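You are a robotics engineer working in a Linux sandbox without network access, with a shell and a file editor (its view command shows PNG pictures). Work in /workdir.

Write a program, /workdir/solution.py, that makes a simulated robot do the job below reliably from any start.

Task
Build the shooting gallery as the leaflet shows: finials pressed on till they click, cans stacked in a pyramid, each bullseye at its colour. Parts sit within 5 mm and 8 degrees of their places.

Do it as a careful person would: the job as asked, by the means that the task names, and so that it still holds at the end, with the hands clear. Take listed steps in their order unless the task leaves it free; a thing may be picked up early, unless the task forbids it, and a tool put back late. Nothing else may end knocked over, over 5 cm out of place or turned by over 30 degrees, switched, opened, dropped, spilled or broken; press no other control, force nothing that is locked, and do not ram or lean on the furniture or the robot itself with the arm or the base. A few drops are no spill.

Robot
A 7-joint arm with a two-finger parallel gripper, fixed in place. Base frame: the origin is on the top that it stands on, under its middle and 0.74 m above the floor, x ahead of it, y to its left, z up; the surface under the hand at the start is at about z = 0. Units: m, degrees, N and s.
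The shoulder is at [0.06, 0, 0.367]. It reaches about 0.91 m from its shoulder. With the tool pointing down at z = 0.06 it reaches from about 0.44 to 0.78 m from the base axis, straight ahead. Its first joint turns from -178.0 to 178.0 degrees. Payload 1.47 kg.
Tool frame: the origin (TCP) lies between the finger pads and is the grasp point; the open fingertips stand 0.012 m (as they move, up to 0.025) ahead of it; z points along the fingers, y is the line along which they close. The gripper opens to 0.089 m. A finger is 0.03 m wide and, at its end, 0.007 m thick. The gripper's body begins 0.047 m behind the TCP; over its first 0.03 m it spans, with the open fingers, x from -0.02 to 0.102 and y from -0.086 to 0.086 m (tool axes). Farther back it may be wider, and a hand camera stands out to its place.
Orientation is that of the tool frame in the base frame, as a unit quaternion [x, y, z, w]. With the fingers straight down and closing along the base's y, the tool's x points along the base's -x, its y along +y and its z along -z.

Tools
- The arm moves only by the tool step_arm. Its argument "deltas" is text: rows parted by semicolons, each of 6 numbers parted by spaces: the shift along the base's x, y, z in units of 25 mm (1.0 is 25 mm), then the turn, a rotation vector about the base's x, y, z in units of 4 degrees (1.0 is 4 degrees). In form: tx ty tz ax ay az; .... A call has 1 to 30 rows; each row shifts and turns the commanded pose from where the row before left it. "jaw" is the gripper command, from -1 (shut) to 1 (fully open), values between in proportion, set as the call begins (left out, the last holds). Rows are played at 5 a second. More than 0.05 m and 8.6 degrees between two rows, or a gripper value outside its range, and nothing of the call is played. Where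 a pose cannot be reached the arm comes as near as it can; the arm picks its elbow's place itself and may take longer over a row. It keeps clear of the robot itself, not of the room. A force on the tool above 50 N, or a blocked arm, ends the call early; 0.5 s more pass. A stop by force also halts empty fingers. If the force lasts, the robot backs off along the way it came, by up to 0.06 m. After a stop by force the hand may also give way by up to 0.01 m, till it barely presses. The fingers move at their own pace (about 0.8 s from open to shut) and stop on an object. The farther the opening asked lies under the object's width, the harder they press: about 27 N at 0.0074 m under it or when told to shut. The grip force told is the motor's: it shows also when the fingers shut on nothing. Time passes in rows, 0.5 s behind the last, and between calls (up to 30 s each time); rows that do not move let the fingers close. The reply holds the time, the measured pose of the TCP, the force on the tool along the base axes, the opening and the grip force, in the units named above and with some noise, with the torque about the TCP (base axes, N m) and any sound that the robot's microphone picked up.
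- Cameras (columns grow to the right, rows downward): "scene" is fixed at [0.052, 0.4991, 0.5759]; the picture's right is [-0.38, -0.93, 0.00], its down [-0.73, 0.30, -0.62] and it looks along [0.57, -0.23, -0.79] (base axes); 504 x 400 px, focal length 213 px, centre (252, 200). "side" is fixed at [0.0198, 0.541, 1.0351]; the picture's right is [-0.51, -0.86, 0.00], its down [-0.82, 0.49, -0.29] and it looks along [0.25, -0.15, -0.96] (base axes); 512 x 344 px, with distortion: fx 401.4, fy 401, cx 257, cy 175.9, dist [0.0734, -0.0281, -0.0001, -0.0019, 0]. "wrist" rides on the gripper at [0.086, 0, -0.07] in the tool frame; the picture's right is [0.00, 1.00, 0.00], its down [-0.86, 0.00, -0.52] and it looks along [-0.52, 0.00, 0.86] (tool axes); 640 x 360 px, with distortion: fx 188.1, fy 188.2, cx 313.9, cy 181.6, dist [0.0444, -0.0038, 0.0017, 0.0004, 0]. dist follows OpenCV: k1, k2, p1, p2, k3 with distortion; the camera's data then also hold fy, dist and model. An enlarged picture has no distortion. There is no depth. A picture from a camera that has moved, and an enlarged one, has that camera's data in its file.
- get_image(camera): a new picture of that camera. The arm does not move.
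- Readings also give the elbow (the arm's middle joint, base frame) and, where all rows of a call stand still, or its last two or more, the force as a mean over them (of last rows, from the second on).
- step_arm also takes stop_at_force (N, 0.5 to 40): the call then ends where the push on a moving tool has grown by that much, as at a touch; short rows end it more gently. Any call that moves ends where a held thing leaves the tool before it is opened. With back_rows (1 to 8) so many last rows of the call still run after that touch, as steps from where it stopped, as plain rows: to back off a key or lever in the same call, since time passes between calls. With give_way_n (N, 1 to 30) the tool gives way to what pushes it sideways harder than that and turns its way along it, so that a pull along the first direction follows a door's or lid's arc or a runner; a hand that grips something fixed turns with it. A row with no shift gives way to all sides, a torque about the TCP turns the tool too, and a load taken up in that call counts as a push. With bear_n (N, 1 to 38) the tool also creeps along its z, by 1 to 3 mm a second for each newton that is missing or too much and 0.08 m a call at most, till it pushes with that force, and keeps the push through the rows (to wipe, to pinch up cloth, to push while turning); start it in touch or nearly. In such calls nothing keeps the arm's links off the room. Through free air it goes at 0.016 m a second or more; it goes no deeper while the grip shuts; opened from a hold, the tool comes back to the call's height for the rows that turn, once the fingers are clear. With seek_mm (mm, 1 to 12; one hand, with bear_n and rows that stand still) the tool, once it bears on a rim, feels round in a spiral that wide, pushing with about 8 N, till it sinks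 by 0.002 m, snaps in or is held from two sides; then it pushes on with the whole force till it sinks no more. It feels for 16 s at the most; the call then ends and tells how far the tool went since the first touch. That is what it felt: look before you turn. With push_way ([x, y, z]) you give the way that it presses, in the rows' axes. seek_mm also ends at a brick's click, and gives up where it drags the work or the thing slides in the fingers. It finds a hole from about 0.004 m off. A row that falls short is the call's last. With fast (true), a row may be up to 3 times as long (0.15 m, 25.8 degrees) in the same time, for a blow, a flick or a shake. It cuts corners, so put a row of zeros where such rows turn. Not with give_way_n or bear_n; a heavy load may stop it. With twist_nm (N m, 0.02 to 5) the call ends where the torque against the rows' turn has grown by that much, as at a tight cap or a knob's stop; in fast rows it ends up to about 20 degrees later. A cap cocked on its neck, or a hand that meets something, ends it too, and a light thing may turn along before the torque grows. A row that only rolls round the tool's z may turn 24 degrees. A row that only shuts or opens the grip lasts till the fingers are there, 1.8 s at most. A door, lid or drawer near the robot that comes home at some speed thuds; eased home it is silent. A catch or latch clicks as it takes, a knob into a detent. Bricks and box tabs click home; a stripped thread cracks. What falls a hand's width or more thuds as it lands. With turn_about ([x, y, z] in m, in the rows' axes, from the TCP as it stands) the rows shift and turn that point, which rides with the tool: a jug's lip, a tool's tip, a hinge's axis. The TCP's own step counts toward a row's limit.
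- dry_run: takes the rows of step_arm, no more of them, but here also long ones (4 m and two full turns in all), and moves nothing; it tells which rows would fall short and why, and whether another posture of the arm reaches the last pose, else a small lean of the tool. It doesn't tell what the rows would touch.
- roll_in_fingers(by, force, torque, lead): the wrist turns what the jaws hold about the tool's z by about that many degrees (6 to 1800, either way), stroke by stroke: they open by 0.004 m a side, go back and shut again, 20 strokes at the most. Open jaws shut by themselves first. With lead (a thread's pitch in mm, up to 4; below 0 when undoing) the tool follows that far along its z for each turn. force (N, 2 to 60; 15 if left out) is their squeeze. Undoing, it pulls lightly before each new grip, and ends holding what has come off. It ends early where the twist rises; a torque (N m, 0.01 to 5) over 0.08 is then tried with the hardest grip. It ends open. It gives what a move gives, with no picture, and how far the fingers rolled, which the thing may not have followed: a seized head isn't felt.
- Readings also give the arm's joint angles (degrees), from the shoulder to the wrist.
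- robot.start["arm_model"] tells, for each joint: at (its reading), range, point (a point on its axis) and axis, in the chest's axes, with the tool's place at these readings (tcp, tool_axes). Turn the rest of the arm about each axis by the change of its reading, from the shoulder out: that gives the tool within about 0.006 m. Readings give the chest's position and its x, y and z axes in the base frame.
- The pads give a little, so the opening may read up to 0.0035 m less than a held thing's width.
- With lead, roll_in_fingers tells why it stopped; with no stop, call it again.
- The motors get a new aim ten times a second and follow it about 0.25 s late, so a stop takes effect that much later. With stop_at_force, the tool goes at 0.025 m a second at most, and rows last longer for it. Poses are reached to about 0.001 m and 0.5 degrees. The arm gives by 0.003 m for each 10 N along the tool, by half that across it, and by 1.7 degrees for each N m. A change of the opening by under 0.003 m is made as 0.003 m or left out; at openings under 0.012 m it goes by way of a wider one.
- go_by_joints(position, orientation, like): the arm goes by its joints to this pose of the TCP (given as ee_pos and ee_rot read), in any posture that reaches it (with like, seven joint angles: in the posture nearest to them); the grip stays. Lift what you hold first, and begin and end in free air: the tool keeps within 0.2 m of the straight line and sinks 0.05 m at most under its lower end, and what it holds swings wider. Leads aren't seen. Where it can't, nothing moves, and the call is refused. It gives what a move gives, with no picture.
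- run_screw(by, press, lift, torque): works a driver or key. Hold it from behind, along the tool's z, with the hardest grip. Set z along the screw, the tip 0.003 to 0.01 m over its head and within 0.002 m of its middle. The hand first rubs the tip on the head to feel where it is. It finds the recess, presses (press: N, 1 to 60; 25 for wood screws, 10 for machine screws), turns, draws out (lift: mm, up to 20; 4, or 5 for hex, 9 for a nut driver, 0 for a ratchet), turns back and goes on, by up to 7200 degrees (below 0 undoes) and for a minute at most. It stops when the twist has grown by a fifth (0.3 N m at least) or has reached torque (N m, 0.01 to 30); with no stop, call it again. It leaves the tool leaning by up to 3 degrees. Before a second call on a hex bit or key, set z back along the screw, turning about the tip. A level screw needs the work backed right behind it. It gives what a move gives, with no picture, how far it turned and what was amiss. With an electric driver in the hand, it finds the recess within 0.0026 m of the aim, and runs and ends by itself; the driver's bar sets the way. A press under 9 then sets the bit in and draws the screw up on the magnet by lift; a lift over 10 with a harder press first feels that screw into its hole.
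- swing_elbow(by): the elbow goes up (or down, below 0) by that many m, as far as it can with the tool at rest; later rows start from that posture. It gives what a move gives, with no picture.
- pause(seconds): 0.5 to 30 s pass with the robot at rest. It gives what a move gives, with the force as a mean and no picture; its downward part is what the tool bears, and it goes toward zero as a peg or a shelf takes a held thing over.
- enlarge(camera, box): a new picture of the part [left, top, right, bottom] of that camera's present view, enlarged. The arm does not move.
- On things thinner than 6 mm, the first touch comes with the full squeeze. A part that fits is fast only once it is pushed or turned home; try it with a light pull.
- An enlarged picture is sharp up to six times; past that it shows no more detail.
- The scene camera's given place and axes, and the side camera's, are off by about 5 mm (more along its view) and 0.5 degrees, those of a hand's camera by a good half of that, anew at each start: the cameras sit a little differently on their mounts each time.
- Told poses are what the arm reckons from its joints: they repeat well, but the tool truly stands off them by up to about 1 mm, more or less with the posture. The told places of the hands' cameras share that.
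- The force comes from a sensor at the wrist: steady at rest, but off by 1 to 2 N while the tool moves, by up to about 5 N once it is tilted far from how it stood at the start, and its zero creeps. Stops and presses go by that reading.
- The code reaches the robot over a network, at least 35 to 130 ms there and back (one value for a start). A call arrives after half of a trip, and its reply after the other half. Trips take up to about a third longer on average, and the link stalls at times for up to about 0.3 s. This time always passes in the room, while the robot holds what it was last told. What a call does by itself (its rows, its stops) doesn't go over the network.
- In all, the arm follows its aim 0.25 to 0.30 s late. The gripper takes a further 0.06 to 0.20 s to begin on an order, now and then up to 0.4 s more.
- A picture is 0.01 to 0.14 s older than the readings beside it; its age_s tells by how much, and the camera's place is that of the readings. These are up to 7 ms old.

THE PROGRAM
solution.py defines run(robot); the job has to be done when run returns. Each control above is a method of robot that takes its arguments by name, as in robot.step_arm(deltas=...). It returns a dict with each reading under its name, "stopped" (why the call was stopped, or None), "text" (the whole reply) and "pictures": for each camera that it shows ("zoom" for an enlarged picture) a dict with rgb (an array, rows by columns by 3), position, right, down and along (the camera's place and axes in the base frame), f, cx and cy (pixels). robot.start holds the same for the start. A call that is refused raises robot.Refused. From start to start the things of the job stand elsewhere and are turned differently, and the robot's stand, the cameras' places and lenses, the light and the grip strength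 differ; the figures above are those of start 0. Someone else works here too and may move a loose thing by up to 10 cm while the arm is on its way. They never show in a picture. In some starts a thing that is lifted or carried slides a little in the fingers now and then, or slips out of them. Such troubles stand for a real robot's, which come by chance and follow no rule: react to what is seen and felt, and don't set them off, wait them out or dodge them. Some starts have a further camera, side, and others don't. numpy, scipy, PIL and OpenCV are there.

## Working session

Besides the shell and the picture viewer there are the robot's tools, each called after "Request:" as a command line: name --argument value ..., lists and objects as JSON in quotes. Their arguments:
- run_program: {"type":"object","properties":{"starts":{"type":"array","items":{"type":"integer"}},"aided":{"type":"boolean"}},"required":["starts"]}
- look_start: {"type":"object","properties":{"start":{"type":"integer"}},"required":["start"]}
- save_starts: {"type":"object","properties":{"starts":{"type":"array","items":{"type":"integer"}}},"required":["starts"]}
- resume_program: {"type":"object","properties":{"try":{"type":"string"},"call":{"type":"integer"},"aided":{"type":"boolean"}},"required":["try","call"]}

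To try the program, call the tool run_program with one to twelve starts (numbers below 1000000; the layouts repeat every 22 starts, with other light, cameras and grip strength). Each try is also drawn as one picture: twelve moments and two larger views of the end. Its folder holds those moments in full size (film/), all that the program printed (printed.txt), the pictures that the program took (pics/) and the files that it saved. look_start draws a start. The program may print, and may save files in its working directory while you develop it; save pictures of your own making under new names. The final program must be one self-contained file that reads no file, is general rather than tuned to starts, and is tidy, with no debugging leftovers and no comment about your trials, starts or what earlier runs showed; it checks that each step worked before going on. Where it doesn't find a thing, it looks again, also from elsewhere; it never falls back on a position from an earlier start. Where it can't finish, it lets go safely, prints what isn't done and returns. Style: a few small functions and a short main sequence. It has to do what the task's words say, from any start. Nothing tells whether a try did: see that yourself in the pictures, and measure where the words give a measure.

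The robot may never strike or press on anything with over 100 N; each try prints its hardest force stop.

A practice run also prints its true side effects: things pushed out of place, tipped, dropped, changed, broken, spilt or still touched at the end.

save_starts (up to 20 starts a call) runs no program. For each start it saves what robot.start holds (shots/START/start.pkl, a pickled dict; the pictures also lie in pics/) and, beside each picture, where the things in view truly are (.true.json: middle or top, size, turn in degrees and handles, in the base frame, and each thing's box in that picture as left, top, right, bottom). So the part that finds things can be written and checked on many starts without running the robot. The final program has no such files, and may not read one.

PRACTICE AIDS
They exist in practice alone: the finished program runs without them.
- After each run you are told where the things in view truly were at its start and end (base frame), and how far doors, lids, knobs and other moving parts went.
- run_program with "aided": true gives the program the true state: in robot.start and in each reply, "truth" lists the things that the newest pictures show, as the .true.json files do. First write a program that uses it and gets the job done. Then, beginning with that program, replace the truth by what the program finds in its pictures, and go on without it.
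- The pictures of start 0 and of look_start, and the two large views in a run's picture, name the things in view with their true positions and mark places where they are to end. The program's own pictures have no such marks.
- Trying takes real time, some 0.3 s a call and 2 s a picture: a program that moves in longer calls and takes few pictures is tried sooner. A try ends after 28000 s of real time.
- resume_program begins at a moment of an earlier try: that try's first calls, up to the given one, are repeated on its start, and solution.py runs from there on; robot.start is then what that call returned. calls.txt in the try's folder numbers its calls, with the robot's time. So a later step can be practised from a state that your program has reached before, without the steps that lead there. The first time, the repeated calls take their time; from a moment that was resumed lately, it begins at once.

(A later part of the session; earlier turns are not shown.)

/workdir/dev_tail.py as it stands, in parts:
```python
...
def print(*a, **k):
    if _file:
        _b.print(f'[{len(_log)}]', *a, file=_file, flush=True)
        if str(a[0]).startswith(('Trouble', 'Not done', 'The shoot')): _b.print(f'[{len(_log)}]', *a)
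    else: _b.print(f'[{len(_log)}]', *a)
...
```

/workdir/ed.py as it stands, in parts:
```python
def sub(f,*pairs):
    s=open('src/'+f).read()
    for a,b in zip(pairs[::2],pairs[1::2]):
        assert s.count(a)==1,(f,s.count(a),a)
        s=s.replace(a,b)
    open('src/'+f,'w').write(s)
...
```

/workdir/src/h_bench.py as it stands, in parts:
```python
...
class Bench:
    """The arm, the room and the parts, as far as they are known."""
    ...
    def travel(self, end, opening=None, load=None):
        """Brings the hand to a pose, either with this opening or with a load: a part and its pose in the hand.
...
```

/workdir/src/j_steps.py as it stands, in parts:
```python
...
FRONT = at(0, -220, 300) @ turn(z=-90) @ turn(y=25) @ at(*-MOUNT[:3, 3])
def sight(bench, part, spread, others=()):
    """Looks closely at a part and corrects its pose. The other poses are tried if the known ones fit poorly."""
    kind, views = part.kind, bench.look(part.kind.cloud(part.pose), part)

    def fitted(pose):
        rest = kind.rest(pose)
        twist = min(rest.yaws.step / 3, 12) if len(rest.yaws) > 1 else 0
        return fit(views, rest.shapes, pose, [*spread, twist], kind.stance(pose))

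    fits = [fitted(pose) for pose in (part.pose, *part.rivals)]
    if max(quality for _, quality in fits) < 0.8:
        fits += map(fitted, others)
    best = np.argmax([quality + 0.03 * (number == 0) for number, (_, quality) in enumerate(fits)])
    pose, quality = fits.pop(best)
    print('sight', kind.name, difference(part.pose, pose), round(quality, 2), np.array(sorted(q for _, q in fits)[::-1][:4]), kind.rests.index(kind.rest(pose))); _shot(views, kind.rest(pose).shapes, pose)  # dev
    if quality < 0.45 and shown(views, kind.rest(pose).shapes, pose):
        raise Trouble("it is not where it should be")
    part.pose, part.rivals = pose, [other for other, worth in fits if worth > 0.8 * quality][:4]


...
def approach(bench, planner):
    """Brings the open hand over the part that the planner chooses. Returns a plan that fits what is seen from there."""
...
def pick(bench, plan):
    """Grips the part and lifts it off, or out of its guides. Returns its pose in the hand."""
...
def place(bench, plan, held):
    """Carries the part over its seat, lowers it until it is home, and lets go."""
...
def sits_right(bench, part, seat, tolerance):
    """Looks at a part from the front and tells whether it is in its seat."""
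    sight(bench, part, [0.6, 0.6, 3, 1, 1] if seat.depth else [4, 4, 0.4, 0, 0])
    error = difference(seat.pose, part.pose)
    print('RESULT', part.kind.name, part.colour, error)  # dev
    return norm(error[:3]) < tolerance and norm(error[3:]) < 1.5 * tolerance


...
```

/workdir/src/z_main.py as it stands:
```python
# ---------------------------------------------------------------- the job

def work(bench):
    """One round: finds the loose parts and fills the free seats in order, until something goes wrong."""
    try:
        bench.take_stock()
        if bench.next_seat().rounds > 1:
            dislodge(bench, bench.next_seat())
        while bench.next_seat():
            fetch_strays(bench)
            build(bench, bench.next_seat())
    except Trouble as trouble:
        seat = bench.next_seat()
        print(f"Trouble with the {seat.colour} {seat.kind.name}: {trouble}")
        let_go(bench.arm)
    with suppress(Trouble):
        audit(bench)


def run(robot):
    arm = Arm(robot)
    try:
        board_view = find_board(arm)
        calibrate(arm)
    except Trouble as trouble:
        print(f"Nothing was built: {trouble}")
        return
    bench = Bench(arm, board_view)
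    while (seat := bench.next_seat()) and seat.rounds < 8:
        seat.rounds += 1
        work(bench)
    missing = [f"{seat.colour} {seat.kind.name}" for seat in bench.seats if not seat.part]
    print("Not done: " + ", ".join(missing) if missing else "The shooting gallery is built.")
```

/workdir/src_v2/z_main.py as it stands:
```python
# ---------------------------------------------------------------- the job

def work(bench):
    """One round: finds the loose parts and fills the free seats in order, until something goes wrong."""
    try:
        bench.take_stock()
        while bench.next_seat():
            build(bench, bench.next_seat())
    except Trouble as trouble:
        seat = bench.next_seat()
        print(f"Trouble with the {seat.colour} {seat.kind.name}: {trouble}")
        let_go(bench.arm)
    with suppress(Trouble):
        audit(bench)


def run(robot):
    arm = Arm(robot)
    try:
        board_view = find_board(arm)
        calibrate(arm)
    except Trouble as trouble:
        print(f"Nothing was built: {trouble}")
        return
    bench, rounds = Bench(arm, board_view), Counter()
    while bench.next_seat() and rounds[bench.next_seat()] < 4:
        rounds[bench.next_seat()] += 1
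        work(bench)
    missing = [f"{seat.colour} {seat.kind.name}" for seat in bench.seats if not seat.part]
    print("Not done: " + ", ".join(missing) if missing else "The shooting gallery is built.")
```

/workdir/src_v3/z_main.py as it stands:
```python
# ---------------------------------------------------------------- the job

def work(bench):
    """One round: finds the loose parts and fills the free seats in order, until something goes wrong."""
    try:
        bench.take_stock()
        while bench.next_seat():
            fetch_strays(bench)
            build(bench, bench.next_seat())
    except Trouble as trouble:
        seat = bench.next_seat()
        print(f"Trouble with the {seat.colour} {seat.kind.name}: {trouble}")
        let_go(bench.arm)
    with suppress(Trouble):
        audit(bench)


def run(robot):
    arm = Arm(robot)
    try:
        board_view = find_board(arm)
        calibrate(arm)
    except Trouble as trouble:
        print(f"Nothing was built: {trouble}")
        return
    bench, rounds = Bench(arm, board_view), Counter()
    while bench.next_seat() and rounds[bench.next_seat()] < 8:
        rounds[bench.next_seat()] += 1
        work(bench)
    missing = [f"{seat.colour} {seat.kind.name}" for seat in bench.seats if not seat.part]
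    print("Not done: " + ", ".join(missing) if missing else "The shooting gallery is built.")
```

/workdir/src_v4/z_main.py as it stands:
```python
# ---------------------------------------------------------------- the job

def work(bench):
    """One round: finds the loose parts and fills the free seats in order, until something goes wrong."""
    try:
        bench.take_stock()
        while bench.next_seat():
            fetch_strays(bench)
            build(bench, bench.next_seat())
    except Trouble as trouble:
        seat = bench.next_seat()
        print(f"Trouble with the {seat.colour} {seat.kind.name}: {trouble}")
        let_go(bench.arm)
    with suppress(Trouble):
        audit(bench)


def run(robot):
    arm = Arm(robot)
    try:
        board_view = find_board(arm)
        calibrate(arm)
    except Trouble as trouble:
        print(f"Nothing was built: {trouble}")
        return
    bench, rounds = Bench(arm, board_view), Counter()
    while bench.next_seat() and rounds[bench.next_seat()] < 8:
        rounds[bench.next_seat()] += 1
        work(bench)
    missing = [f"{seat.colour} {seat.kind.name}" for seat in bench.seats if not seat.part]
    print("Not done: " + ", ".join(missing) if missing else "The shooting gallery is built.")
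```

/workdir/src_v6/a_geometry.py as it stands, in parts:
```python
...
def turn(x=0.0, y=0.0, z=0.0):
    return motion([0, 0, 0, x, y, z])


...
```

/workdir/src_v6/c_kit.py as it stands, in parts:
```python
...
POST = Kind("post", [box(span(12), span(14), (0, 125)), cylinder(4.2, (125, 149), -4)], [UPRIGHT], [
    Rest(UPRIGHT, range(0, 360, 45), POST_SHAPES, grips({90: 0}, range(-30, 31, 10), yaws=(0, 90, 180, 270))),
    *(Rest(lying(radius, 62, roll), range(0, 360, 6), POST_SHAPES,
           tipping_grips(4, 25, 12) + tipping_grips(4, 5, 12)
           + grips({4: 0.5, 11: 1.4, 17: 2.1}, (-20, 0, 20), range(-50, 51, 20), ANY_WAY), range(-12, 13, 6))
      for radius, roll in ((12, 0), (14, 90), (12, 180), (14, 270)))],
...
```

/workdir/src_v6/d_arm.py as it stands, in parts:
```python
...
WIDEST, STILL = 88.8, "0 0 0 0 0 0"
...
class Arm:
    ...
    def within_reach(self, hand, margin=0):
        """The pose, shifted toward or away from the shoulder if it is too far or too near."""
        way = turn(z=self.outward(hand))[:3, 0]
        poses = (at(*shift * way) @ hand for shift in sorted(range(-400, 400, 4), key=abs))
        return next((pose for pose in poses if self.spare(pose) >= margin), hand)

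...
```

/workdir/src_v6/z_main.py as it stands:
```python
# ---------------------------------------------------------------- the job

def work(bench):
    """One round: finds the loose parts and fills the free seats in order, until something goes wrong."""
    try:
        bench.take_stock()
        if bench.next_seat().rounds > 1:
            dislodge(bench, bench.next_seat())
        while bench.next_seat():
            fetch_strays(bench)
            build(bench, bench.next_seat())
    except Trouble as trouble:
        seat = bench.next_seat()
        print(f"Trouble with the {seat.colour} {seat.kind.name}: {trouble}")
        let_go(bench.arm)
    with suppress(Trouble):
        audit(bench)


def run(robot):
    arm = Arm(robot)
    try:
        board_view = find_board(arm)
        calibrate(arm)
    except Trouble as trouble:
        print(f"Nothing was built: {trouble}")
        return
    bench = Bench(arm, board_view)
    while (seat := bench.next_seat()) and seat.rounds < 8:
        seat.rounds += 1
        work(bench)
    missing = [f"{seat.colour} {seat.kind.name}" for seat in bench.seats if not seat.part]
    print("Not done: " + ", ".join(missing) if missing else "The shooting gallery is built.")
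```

View /workdir/v/a.png

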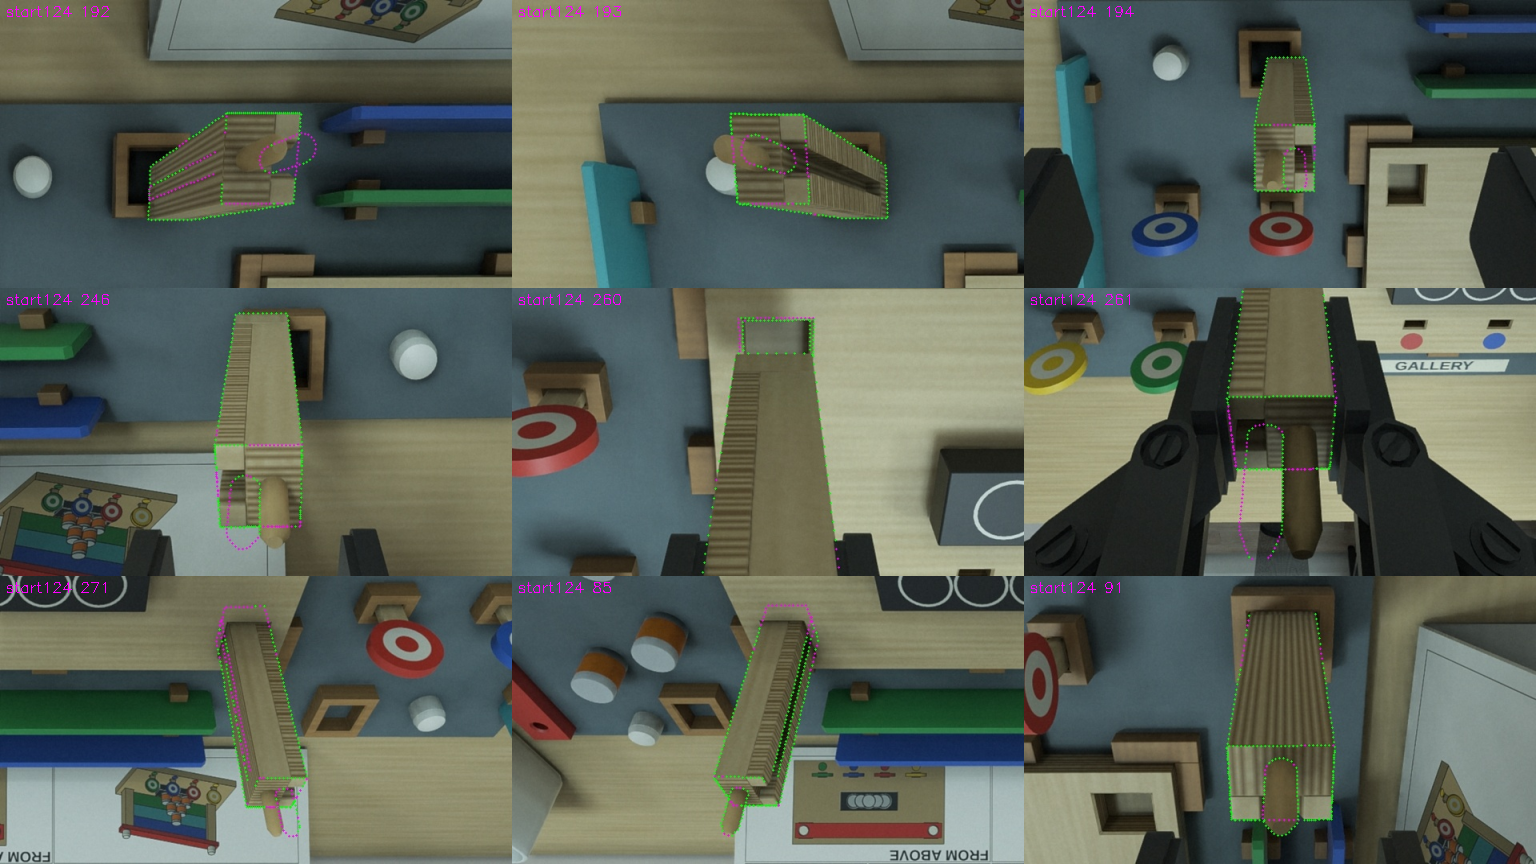

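```bash
cd /workdir && python3 - <<'E'
from ed import *
sub('j_steps.py','''    fits = [fitted(pose) for pose in (part.pose, *part.rivals)]
''','''    back_to_front = [part.pose @ turn(z=180)] if kind is POST else []
    fits = [fitted(pose) for pose in (part.pose, *part.rivals, *back_to_front)]
''')
E
cat src/i_plan.py
```

```text
# ---------------------------------------------------------------- choosing a grip

HOVER, SLACK, LONGEST_DROP = 35, 12, 10


@dataclass(eq=False)
class Plan:
    """A way to carry a part to a seat.

    pick:  the hand's pose as it closes
    grip:  its pose on the part from then on
    drop:  how far above the seat the part is let go
    slack: how much wider than the part the jaws are before the pick
    gape:  how much wider they open at the seat
    """
    cost: float
    part: Part
    pick: np.ndarray
    grip: np.ndarray
    seat: Seat
    drop: float
    slack: float = SLACK
    gape: float = 4

    @property
    def width(self):
        return self.part.kind.width(self.grip)


def release_opening(width, gape=4):
    return max(width + gape, 13)


def way_out(hand):
    """The direction in which the hand leaves a part: upward, or along the fingers if these lie level."""
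    return hand[:3, 2] if tilt(hand) > 70 else np.array([0, 0, 1])


def reach_cost(arm, hand):
    """How awkward a pose of the hand is for the arm."""
    spare, swing = min(arm.spare(at(z=rise) @ hand) for rise in (0, 60)), abs(arm.swing(hand))
    if spare < 0 or swing > 158:
        return np.inf
    straight = np.clip((20 - arm.bend(hand)) / 7, 0, 4) if tilt(hand) > 20 else 0
    return 2 * np.exp(-spare / 12) + (swing / 135) ** 6 + swing / 900 + (tilt(hand) / 65) ** 4 + straight


def room_cost(arm, hand, width, opening, solids, limit):
    """How tight it is for the hand to come down to a pose, and whether its camera's sight is blocked."""
    clouds = hand_cloud(round(width)), hand_cloud(round(opening))
    if min(clearance(apply(hand, points), GROUND, radii) for points, radii in clouds) < 0.8:
        return np.inf
    way = way_out(hand)
    line = np.linspace(apply(hand, MOUNT[:3, 3]) + HOVER * way, hand[:3, 3] + 20 * way, 25)
    (points, radii), gap, blind = clouds[1], arm.forearm_gap(hand, solids), 2.5 * (clearance(line, solids) < 6)
    for rise in (0, 12, 25, 45, 70, 110):
        if gap >= 1 and blind + 6 * np.exp(-gap / 2) < limit:
            gap = min(gap, clearance(apply(hand, points) + rise * way, solids, radii))
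    return blind + 6 * np.exp(-gap / 2) if gap >= 1 else np.inf


def best_hand(bench, part, hands, width, opening, limit):
    """The cost and the number of the best of these hand poses, if it costs less than the limit."""
    solids, best = bench.solids(part), (limit, None)
    for cost, number in sorted((reach_cost(bench.arm, hand), n) for n, hand in enumerate(hands)):
        if cost < best[0]:
            cost += room_cost(bench.arm, hands[number], width, opening, solids, best[0] - cost)
            best = (cost, number) if cost < best[0] else best
    return best


@lru_cache
def grip_options(kind, rest):
    """The grips on a part: cost, slack, the pose as it is made, and the pose once the part lies square in the jaws.

    Askew jaws stay higher, to keep off the ground, but on a wide, flat part they go deeper, to catch both its edges.
    """
    options = []
    for (tips, cost), roll, slack in product(rest.grips, rest.rolls, (SLACK, SLACK / 2)):
        width = kind.width(inv(rest.pose) @ tips)
        hand = tips @ at(z=-finger_rise(width))
        lever = -width / 2 if width > 30 else (width + slack) / 2
        askew = moved(hand, [0, 0, abs(np.radians(roll)) * lever, roll, 0, 0])
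        options.append((cost + (abs(roll) + SLACK - slack) / 2.5, slack, inv(rest.pose) @ askew, inv(rest.pose) @ hand))
    return sorted(options, key=lambda option: option[0])


def releases(kind, grip, seats, longest_drop):
    """The seats with the hand poses at which the part can be let go there, raised if the fingers need it."""
    hands = seats[0].pose @ np.array(kind.turns) @ grip
    found, floor = [], ground(seats[0].pose[:3, 3])
    for number in np.flatnonzero((np.abs(hands[:, 2, 1]) < 0.02) & (hands[:, 2, 2] > 0.42)):
        fingers = apply(hands[number], hand_cloud(round(kind.width(grip)))[0])
        drop = max(0, floor + 1.5 - fingers[:, 2].min()) if longest_drop else 0
        found += [(seat, drop, seat.pose @ kind.turns[number] @ grip) for seat in seats if drop <= longest_drop]
    return found


def choose_grip(bench, part, pose, seats, longest_drop=0):
    """The best plan that takes the part from this pose to one of the seats, or None."""
    kind, plan, limit, starts = part.kind, None, 14, part.kind.alike(pose)
    for cost, slack, askew, grip in grip_options(kind, kind.rest(pose)):
        if cost >= limit or not seats:
            break
        picks = [start @ askew for start in starts]
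        ends = releases(kind, grip, seats, longest_drop) if any(bench.arm.spare(pick) >= 0 for pick in picks) else []
        if not ends:
            continue
        width, cost, picks = kind.width(grip), cost + min(drop for _, drop, _ in ends) / 5, bench.untried(picks)
        first, pick = best_hand(bench, part, picks, width, width + slack, limit - cost)
        if pick is None:
            continue
        hands = [at(z=drop) @ hand for _, drop, hand in ends]
        second, end = best_hand(bench, part, hands, width, release_opening(width), limit - cost - first)
        if end is not None:
            (seat, drop, hand), limit = ends[end], cost + first + second
            plan = Plan(limit, part, picks[pick], inv(seat.pose) @ hand, seat, drop, slack)
    return plan


def spaced(points, gap):
    """The points without those that lie near an earlier one."""
    chosen = []
    for point in points:
        if all(norm(point - other) > gap for other in chosen):
            chosen.append(point)
    return chosen


def stopovers(bench, part, rest):
    """Free places, on the mat or in front of it, at which the part could rest this way for a moment."""
    spots = corners(range(-300, 301, 20), [-175, *range(-90, 141, 20)], [0])
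    spots[:, 2], solids = ground(spots), bench.solids(part, but=[TABLE, MAT])
    room = np.min([solid.distance(spots + [0, 0, 8]) for solid in solids], axis=0)
    costs = [norm(spot - part.pose[:3, 3]) / 500 - min(gap, 45) / 20 + abs(norm((spot - bench.arm.shoulder)[:2]) - 480) / 300
             for spot, gap in zip(spots, room)]
    poses = [at(*spot) @ turn(z=yaw) @ rest.pose
             for spot in spaced(spots[np.argsort(costs)], 70)[:6] for yaw in range(0, 360, 45)[:len(rest.yaws)]]
    return [Seat(part.kind, part.colour, pose) for pose, cloud in zip(poses, map(part.kind.cloud, poses))
            if clearance(cloud, solids) > 8 and np.ptp(ground(cloud)) == 0]


def tipping_plan(bench, part, pose):
    """A plan that sets the part down at a stopover, as much nearer to upright as it can, or None."""
    rests = part.kind.rests[:part.kind.rests.index(part.kind.rest(pose))]
    return next(filter(None, (choose_grip(bench, part, pose, stopovers(bench, part, rest), LONGEST_DROP) for rest in rests)), None)


def next_move(bench, part, pose, seat):
    """A plan that takes the part to its seat, or else tips it up at a stopover, or None.

    A slat that lies flat is laid across the posts, where its faces can be reached.
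    """
    plan = choose_grip(bench, part, pose, [seat])
    if plan or part.kind is BULLSEYE:
        return plan
    if part.kind is SLAT:
        return choose_grip(bench, part, pose, [Seat(SLAT, part.colour, ACROSS_POSTS)])
    return tipping_plan(bench, part, pose)


def detour(bench, part, seat, dearest=np.inf):
    """A plan that moves the part, as it lies, to a stopover from which it is easy to go on, or None."""
    spots, limit = stopovers(bench, part, part.kind.rest(part.pose)), 7
    while limit < dearest and (plan := choose_grip(bench, part, part.pose, spots)) and plan.cost < dearest:
        onward, limit = next_move(bench, part, plan.seat.pose, seat), limit + 0.25
        if onward and onward.cost < limit:
            return plan
        spots.remove(plan.seat)


def fetch_plan(bench, part):
    """A plan that brings a stray part in, and tips it up if that is no harder."""
    seat = next(seat for seat in bench.seats if seat.kind is part.kind and not seat.part)
    plans = list(filter(None, [tipping_plan(bench, part, part.pose), detour(bench, part, seat)]))
    if not plans:
        raise NoRoom("there is no way to grip it")
    return min(plans, key=lambda plan: max(plan.cost, 9))


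def make_plan(bench, seat):
    """A plan for the nearest part that suits the seat, or for the one that bars the way to a stray finial.

    If need be, the part is first moved to where it is handier.
    """
    near = [*bench.strays(), seat][0].pose[:3, 3]
    parts = sorted(bench.loose(seat.kind, seat.colour), key=lambda part: norm(part.pose[:3, 3] - near))
    if not parts:
        raise Trouble("none was found")
    for part in parts:
        if plan := next_move(bench, part, part.pose, seat):
            return part.kind in (FINIAL, CAN) and detour(bench, part, seat, plan.cost - 2) or plan
    for part in parts:
        if plan := detour(bench, part, seat):
            return plan
    raise NoRoom("there is no way to grip it")


def pinch_options(cloud):
    """Yields the costs, hand poses and widths of grips across a long part, however it is rolled."""
    for yaw, shift, lean, roll in product(ANY_WAY, range(-105, 106, 15), (-25, 0, 25), range(-30, 31, 10)):
        frame = axis_frame(cloud) @ turn(z=yaw) @ at(shift) @ turn(x=roll) @ turn(y=lean)
        x, y, z = coordinates(frame, cloud)
        y, z = y[np.abs(x) < 8], z[np.abs(x) < 8]
        for bite in (10, 5, 2.5) if x.min() < -12 and x.max() > 12 else ():
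            low = min(z[y < y.min() + 0.7].max(), z[y > y.max() - 0.7].max()) - bite - finger_rise(np.ptp(y))
            yield abs(shift) / 60 + abs(lean) / 40 + abs(roll) / 20 + 8 / bite, frame @ at(0, y.min() + np.ptp(y) / 2, low), np.ptp(y)


def pinch_plan(bench, part):
    """A plan that takes a long part just as it lies, and lets it topple flat at a stopover."""
    kind, cloud, limit, picks = part.kind, part.kind.cloud(part.pose), 14, []
    for cost, hand, width in sorted(pinch_options(cloud), key=lambda option: option[0]) if kind in LONG else ():
        if cost < limit:
            room, number = best_hand(bench, part, bench.untried([hand]), width, width + SLACK, limit - cost)
            limit, picks = (limit, picks) if number is None else (cost + room, [hand])
    poses = [kind.stance(spot.pose) @ at(z=38) @ turn(x=roll) @ inv(axis_frame(cloud)) @ part.pose
             for spot in stopovers(bench, part, kind.rests[-1]) for roll in (-30, 30)]
    for pick in picks:
        grip = inv(part.pose) @ pick
        _, number = best_hand(bench, part, [pose @ grip for pose in poses], kind.width(grip), kind.width(grip) + 40, 14)
        if number is not None:
            return Plan(limit, part, pick, grip, Seat(kind, part.colour, poses[number]), 0, gape=40)
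    raise NoRoom("there is no way to grip it")


def drag_shifts(bench, part):
    """Straight ways on which a part could slide, those that end with the most room round it first."""
    cloud, costs = part.kind.cloud(part.pose), {}
    frame = levelled(axis_frame(cloud))
    walls = [solid for solid in bench.solids(part, but=()) if solid.bounds[1][2] > cloud[:, 2].min() + 3]
    for yaw in range(0, 360, 15):
        for run in range(15, 240, 15):
            end = frame @ turn(z=yaw) @ at(run)
            shift = end[:3, 3] - frame[:3, 3]
            gaps = np.min([solid.distance(cloud[::3] + shift) for solid in walls], axis=0)
            if gaps.min() < -2.5 or ground(end[:3, 3]) < ground(frame[:3, 3]) or abs(end[1, 3]) > 300:
                break
            costs[tuple(shift)] = run / 25 - gaps.clip(0, 45).mean() - min(bench.arm.spare(end), 40) / 5
    return spaced(np.array(sorted(costs, key=costs.get)), 25)


def drag_plan(bench, part):
    """The hand's first and last pose as its shut fingertips drag a part to where it can be gripped."""
    kind, cloud, rest, hands = part.kind, part.kind.cloud(part.pose), part.kind.rest(part.pose), []
    along = coordinates(levelled(axis_frame(cloud)), cloud)[0]
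    for strip in filter(len, (cloud[np.abs(along - offset) < 5] for offset in range(-90, 91, 45))):
        top = at(*strip[strip[:, 2] > strip[:, 2].max() - 5].mean(0))
        hands += [top @ turn(z=yaw) @ turn(y=lean) @ at(-PAD * np.sign(lean))
                  for yaw in range(0, 360, 30) for lean in (0, -15, 15, -35, 35, -55, 55)]
    solids, spots, ways = bench.solids(part), stopovers(bench, part, rest), []

    def cost(hand):
        return reach_cost(bench.arm, hand) + room_cost(bench.arm, hand, 0, 0, solids, 14) + tilt(hand) / 20

    hands = list(takewhile(lambda hand: cost(hand) < 14, sorted(hands, key=cost)))[:30]
    for shift in drag_shifts(bench, part)[:12]:
        steps = [at(*step) for step in np.linspace(0 * shift, shift, 7)[1:]]
        hand = next((hand for hand in hands if all(cost(step @ hand) < 14 for step in steps)), None)
        if hand is not None:
            ways.append((hand, at(*shift) @ hand))
            end = at(*shift) @ levelled(kind.stance(part.pose))
            end[2, 3] = ground(end[:3, 3])
            if choose_grip(bench, part, end @ rest.pose, spots):
                return ways[-1]
    if not ways:
        raise NoRoom("there is no way to drag it clear")
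    return ways[0]
```

```bash
cd /workdir && cat x/drop_tail.py; echo ------; cat x/small_tail.py; echo -----; cat chk.sh; grep -n "sight post" runs/03[01]*/log.txt | awk -F'log.txt:' '{print $2}' | sed 's/.*\] \(0\.[0-9]*\|1\.0\) /\1 /' | sort | awk 'NR%4==0' | tr '\n' ';'
```

```text
from collections import Counter
_place, _count = place, Counter()
def place(bench, plan, held):
    arm, seat = bench.arm, plan.seat
    rnd = np.random.default_rng(int(abs(arm.mount[0, 3]) * 1e4) + 1000 * (bench.seats.index(seat) if seat in bench.seats else 0))
    if seat in bench.seats and not _count[seat] and rnd.uniform() < (0.6 if seat.kind is not BEAM else 1):
        _count[seat] += 1
        legs = bench.route(at(z=plan.drop + seat.depth + 30) @ seat.pose @ inv(held), (plan.part, held))
        poses = legs[0] + legs[1] + legs[2]
        n = int(len(poses) * rnd.uniform(0.25, 0.95))
        arm.follow(poses[:n]); arm.open_to(plan.width + 14)
        print('Trouble: test drop', plan.part.kind.name, difference(np.eye(4), arm.hand @ held).round())
        raise Trouble('test')
    return _place(bench, plan, held)
Bench.next_seat = lambda self: next((seat for seat in self.seats[:6] if not seat.part), None)
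------


from collections import Counter
_place, _count = place, Counter()
def place(bench, plan, held):
    arm, seat = bench.arm, plan.seat
    rnd = np.random.default_rng(int(abs(arm.mount[0, 3]) * 1e4) + 1000 * (bench.seats.index(seat) if seat in bench.seats else 0))
    if seat in bench.seats and not _count[seat] and rnd.uniform() < {FINIAL: 0.25, CAN: 0.1, BULLSEYE: 0.75}.get(seat.kind, 0):
        _count[seat] += 1
        legs = bench.route(at(z=plan.drop + seat.depth + 30) @ seat.pose @ inv(held), (plan.part, held))
        poses = legs[0] + legs[1] + legs[2]
        n = max(1, int(len(poses) * rnd.uniform(0.15, 0.95)))
        arm.follow(poses[:n]); arm.open_to(plan.width + 14)
        print('Trouble: test drop', plan.part.kind.name, difference(np.eye(4), arm.hand @ held).round())
        raise Trouble('test')
    return _place(bench, plan, held)
-----
#!/bin/bash
# chk.sh runprefix : odd events, clicks, worst results
for d in runs/$1_*; do
  echo "== $d snaps $(grep -c "'heard': 'snap" $d/log.txt) $(python3 - $d <<'PY'
import re,sys
import numpy as np
w={}
for l in open(sys.argv[1]+'/log.txt'):
    m=re.search(r'RESULT (\w+) (\w+) \[(.*)\]',l)
    if m:
        e=np.array(m[3].split(),float); w.setdefault(m[1],[]).append((np.linalg.norm(e[:3]),np.linalg.norm(e[3:])))
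print(' '.join('%s %.1f/%.1f'%(k,*np.max(v,0)) for k,v in w.items()))
PY
)"
  grep -E '^\[[0-9]+\] +!|REFUSED|Error' $d/log.txt | grep -v "'heard': 'snap'}" | cut -c1-170 | head -${2:-6}
done
0.74 [] 0;0.76 [] 0;0.77 [] 0;0.78 [] 0;0.79 [] 0;0.8 [] 0;0.8 [] 0;0.82 [0.65] 2;0.83 [0.73] 0;0.84 [0.64] 0;0.85 [0.73] 0;0.86 [0.61] 0;0.86 [0.77] 0;0.87 [0.77] 0;0.88 [0.61] 0;0.88 [0.79] 0;0.89 [0.64] 0;0.89 [0.89 0.55 0.54] 2;0.9 [0.81 0.8  0.8 ] 3;0.92 [0.74] 0;0.96 [] 4;
```

```bash
cd /workdir && cat > x/flip_tail.py <<'E'


_make_plan, _done = make_plan, set()
def make_plan(bench, seat):
    if seat.kind is POST and seat not in _done:
        _done.add(seat)
        right = seat.pose
        seat.pose = right @ turn(z=180)
        plan = _make_plan(bench, seat)
        while True:
            plan = approach(bench, lambda: _make_plan(bench, seat))
            place(bench, plan, pick(bench, plan))
            break
        seat.pose = right
        plan.part.pose = right
        bench.travel(bench.arm.within_reach(FRONT, 25), WIDEST)
        print('Trouble: test flip, sits right:', sits_right(bench, plan.part, seat, 3.5))
    return _make_plan(bench, seat)
Bench.next_seat = lambda self: next((seat for seat in self.seats[:3] if not seat.part), None)
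E
cat src/z_main.py x/flip_tail.py > x/flip.py && python3 build.py x/flip.py
```

```text
1952 lines
```

Request:
run_program --starts '[124,3,9]'

```text
start 124: the program ran to its end; ended at 409 s after 214 calls; force stops 0; side effects: none; picture: runs/032_start124/film.png
truly, at the start (base frame, m): grooved post middle [0.555, -0.423, 0.086], turned -180.0 degrees; grooved post middle [0.135, -0.423, 0.086], turned 0.0 degrees; green back slat middle [0.345, -0.41, 0.029], turned 180.0 degrees; teal back slat middle [0.68, -0.313, 0.029], turned -90.0 degrees; blue back slat middle [0.345, -0.45, 0.029], turned 180.0 degrees; red roof beam middle [0.01, -0.313, 0.017], turned -90.0 degrees; yellow bullseye middle [0.62, -0.223, 0.043], turned 180.0 degrees; red bullseye middle [0.548, -0.323, 0.043], turned 180.0 degrees; blue bullseye middle [0.62, -0.323, 0.043], turned 180.0 degrees; green bullseye middle [0.548, -0.223, 0.043], turned 180.0 degrees; orange toy can middle [0.142, -0.348, 0.025], turned 180.0 degrees; orange toy can middle [0.088, -0.378, 0.025], turned 170.0 degrees; orange toy can middle [0.142, -0.278, 0.025], turned 180.0 degrees; orange toy can middle [0.053, -0.289, 0.025], turned 99.0 degrees; orange toy can middle [0.142, -0.208, 0.025], turned 180.0 degrees; orange toy can middle [0.076, -0.208, 0.025], turned 180.0 degrees
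truly, at the end (base frame, m): grooved post middle [0.465, -0.342, 0.089], turned -180.0 degrees; grooved post middle [0.225, -0.342, 0.089], turned 0.0 degrees; green back slat middle [0.345, -0.342, 0.047], turned 180.0 degrees; teal back slat middle [0.68, -0.313, 0.029], turned -90.0 degrees; blue back slat middle [0.345, -0.45, 0.029], turned 180.0 degrees; red roof beam middle [0.01, -0.313, 0.017], turned -90.0 degrees; yellow bullseye middle [0.62, -0.223, 0.043], turned 180.0 degrees; red bullseye middle [0.548, -0.323, 0.043], turned 180.0 degrees; blue bullseye middle [0.62, -0.323, 0.043], turned 180.0 degrees; green bullseye middle [0.548, -0.223, 0.043], turned 180.0 degrees; orange toy can middle [0.142, -0.348, 0.025], turned 180.0 degrees; orange toy can middle [0.088, -0.378, 0.025], turned 170.0 degrees; orange toy can middle [0.142, -0.278, 0.025], turned 180.0 degrees; orange toy can middle [0.053, -0.289, 0.025], turned 99.0 degrees; orange toy can middle [0.142, -0.208, 0.025], turned 180.0 degrees; orange toy can middle [0.076, -0.208, 0.025], turned 180.0 degrees
[89] Trouble: test flip, sits right: False
[155] Trouble: test flip, sits right: False
[214] Not done: teal slat, blue slat, red beam, white finial, white finial, orange can, orange can, orange can, orange can, orange can, orange can, yellow bullseye, red bullseye, blue bullseye, green bullseye
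calls 214 pictures 45 real s 255

start 3: the program ran to its end; ended at 373 s after 199 calls; force stops 0; side effects: none; picture: runs/032_start3/film.png
truly, at the start (base frame, m): grooved post middle [0.605, -0.423, 0.086], turned -180.0 degrees; grooved post middle [0.185, -0.423, 0.086], turned 0.0 degrees; green back slat middle [0.395, -0.41, 0.029], turned 180.0 degrees; teal back slat middle [0.73, -0.313, 0.029], turned -90.0 degrees; blue back slat middle [0.395, -0.45, 0.029], turned 180.0 degrees; red roof beam middle [0.06, -0.313, 0.017], turned -90.0 degrees; yellow bullseye middle [0.67, -0.223, 0.043], turned 180.0 degrees; red bullseye middle [0.598, -0.323, 0.043], turned 180.0 degrees; blue bullseye middle [0.67, -0.323, 0.043], turned 180.0 degrees; green bullseye middle [0.598, -0.223, 0.043], turned 180.0 degrees; orange toy can middle [0.186, -0.334, 0.025], turned 135.0 degrees; orange toy can middle [0.123, -0.372, 0.025], turned 180.0 degrees; orange toy can middle [0.192, -0.278, 0.025], turned 180.0 degrees; orange toy can middle [0.126, -0.278, 0.025], turned 180.0 degrees; orange toy can middle [0.192, -0.208, 0.025], turned 180.0 degrees; orange toy can middle [0.126, -0.208, 0.025], turned 180.0 degrees
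truly, at the end (base frame, m): grooved post middle [0.515, -0.342, 0.089], turned 180.0 degrees; grooved post middle [0.275, -0.342, 0.089], turned 0.0 degrees; green back slat middle [0.396, -0.342, 0.047], turned 180.0 degrees; teal back slat middle [0.73, -0.313, 0.029], turned -90.0 degrees; blue back slat middle [0.395, -0.45, 0.029], turned 180.0 degrees; red roof beam middle [0.06, -0.313, 0.017], turned -90.0 degrees; yellow bullseye middle [0.67, -0.223, 0.043], turned 180.0 degrees; red bullseye middle [0.598, -0.323, 0.043], turned 180.0 degrees; blue bullseye middle [0.67, -0.323, 0.043], turned 180.0 degrees; green bullseye middle [0.598, -0.223, 0.043], turned 180.0 degrees; orange toy can middle [0.186, -0.334, 0.025], turned 135.0 degrees; orange toy can middle [0.123, -0.372, 0.025], turned 180.0 degrees; orange toy can middle [0.192, -0.278, 0.025], turned 180.0 degrees; orange toy can middle [0.126, -0.278, 0.025], turned 180.0 degrees; orange toy can middle [0.192, -0.208, 0.025], turned 180.0 degrees; orange toy can middle [0.126, -0.208, 0.025], turned 180.0 degrees
[81] Trouble: test flip, sits right: False
[141] Trouble: test flip, sits right: False
[199] Not done: teal slat, blue slat, red beam, white finial, white finial, orange can, orange can, orange can, orange can, orange can, orange can, yellow bullseye, red bullseye, blue bullseye, green bullseye
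calls 199 pictures 45 real s 248

start 9: the program ran to its end; ended at 429 s after 219 calls; force stops 0; side effects: none; picture: runs/032_start9/film.png
truly, at the start (base frame, m): grooved post middle [0.366, 0.232, 0.086], turned -45.0 degrees; grooved post middle [0.663, -0.065, 0.086], turned 135.0 degrees; green back slat middle [0.506, 0.074, 0.029], turned -45.0 degrees; teal back slat middle [0.2, 0.243, 0.029], turned 45.0 degrees; blue back slat middle [0.534, 0.103, 0.029], turned -45.0 degrees; red roof beam middle [0.674, -0.231, 0.017], turned 45.0 degrees; yellow bullseye middle [0.179, 0.136, 0.043], turned -45.0 degrees; red bullseye middle [0.301, 0.156, 0.043], turned -45.0 degrees; blue bullseye middle [0.25, 0.207, 0.043], turned -45.0 degrees; green bullseye middle [0.23, 0.086, 0.043], turned -45.0 degrees; orange toy can middle [0.615, -0.117, 0.025], turned -101.0 degrees; orange toy can middle [0.65, -0.175, 0.025], turned -82.0 degrees; orange toy can middle [0.556, -0.163, 0.025], turned -45.0 degrees; orange toy can middle [0.602, -0.209, 0.025], turned -45.0 degrees; orange toy can middle [0.506, -0.212, 0.025], turned -45.0 degrees; orange toy can middle [0.553, -0.259, 0.025], turned -45.0 degrees
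truly, at the end (base frame, m): grooved post middle [0.373, 0.111, 0.089], turned -45.0 degrees; grooved post middle [0.543, -0.059, 0.089], turned 135.0 degrees; green back slat middle [0.458, 0.026, 0.047], turned -45.0 degrees; teal back slat middle [0.2, 0.243, 0.029], turned 45.0 degrees; blue back slat middle [0.534, 0.103, 0.029], turned -45.0 degrees; red roof beam middle [0.674, -0.231, 0.017], turned 45.0 degrees; yellow bullseye middle [0.179, 0.136, 0.043], turned -45.0 degrees; red bullseye middle [0.301, 0.156, 0.043], turned -45.0 degrees; blue bullseye middle [0.25, 0.207, 0.043], turned -45.0 degrees; green bullseye middle [0.23, 0.086, 0.043], turned -45.0 degrees; orange toy can middle [0.615, -0.117, 0.025], turned -101.0 degrees; orange toy can middle [0.65, -0.175, 0.025], turned -82.0 degrees; orange toy can middle [0.556, -0.163, 0.025], turned -45.0 degrees; orange toy can middle [0.602, -0.209, 0.025], turned -45.0 degrees; orange toy can middle [0.506, -0.212, 0.025], turned -45.0 degrees; orange toy can middle [0.553, -0.259, 0.025], turned -45.0 degrees
[95] Trouble: test flip, sits right: False
[157] Trouble: test flip, sits right: False
[219] Not done: teal slat, blue slat, red beam, white finial, white finial, orange can, orange can, orange can, orange can, orange can, orange can, yellow bullseye, red bullseye, blue bullseye, green bullseye
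calls 219 pictures 45 real s 266
```

```bash
cd /workdir && grep -hE "sight post|RESULT post|Trouble" runs/032_start124/log.txt runs/032_start9/log.txt | cut -c1-130
```

```text
[63] sight post [ 0.32 -0.06  0.14  0.    0.    0.  ] 0.88 [0.71 0.71] 0
[89] sight post [ -0.06   0.13   0.5   -0.47  -1.21 179.19] 0.75 [0.53] 0
[89] RESULT post wood [ -0.06   0.13   0.5   -0.47  -1.21 179.19]
[89] Trouble: test flip, sits right: False
[93] sight post [ 0.07  1.73 -0.08 -0.01 -0.02  1.42] 0.75 [0.64] 0
[122] sight post [ 0.46  0.03 -0.54 -0.04  0.06 -0.65] 0.82 [0.65] 0
[122] RESULT post wood [ 0.5   0.3  -0.54 -0.04  0.06 -0.65]
[128] sight post [ 0.11  0.32  0.03 -0.    0.    0.24] 0.86 [0.73 0.72] 0
[155] sight post [  -0.2    -0.06   -0.26    0.05    0.16 -179.78] 0.81 [0.6] 0
[155] RESULT post wood [  -0.2    -0.06   -0.26    0.05    0.16 -179.78]
[155] Trouble: test flip, sits right: False
[160] sight post [ 0.02  0.11 -0.02 -0.   -0.    0.18] 0.76 [0.59] 0
[182] sight post [-0.27  0.29 -0.57 -0.39 -0.21 -0.25] 0.78 [0.65] 0
[182] RESULT post wood [-0.12 -0.09 -0.59 -0.39 -0.21 -0.25]
[69] sight post [-0.35  0.07 -0.1   0.   -0.    0.1 ] 0.91 [0.68 0.68] 0
[95] sight post [   0.28    0.25   -0.11   -0.05    0.23 -179.4 ] 0.73 [0.57] 0
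[95] RESULT post wood [   0.28    0.25   -0.11   -0.05    0.23 -179.4 ]
[95] Trouble: test flip, sits right: False
[101] sight post [-0.29  0.21  0.07 -0.    0.   -0.76] 0.85 [0.55] 0
[127] sight post [-0.65  0.02 -1.2  -0.52 -0.46 -0.57] 0.79 [0.63] 0
[127] RESULT post wood [ 0.18 -0.11 -1.17 -0.52 -0.46 -0.57]
[133] sight post [-0.07  0.5  -0.16 -0.   -0.   -0.06] 0.88 [0.77] 0
[157] sight post [  -0.07    0.06   -0.15    0.18    0.63 -179.93] 0.74 [0.53] 0
[157] RESULT post wood [  -0.07    0.06   -0.15    0.18    0.63 -179.93]
[157] Trouble: test flip, sits right: False
[162] sight post [ 0.05  0.53  0.11 -0.   -0.    0.01] 0.83 [0.76] 0
[189] sight post [ 0.9   0.12 -0.22 -0.39 -0.02 -0.36] 0.78 [0.67] 0
[189] RESULT post wood [ 0.9  -0.55 -0.2  -0.39 -0.02 -0.36]
```

```bash
cd /workdir && cp -r src src_v7 && cat src/z_main.py x/small_tail.py > x/small.py && python3 build.py x/small.py
```

```text
1949 lines
```

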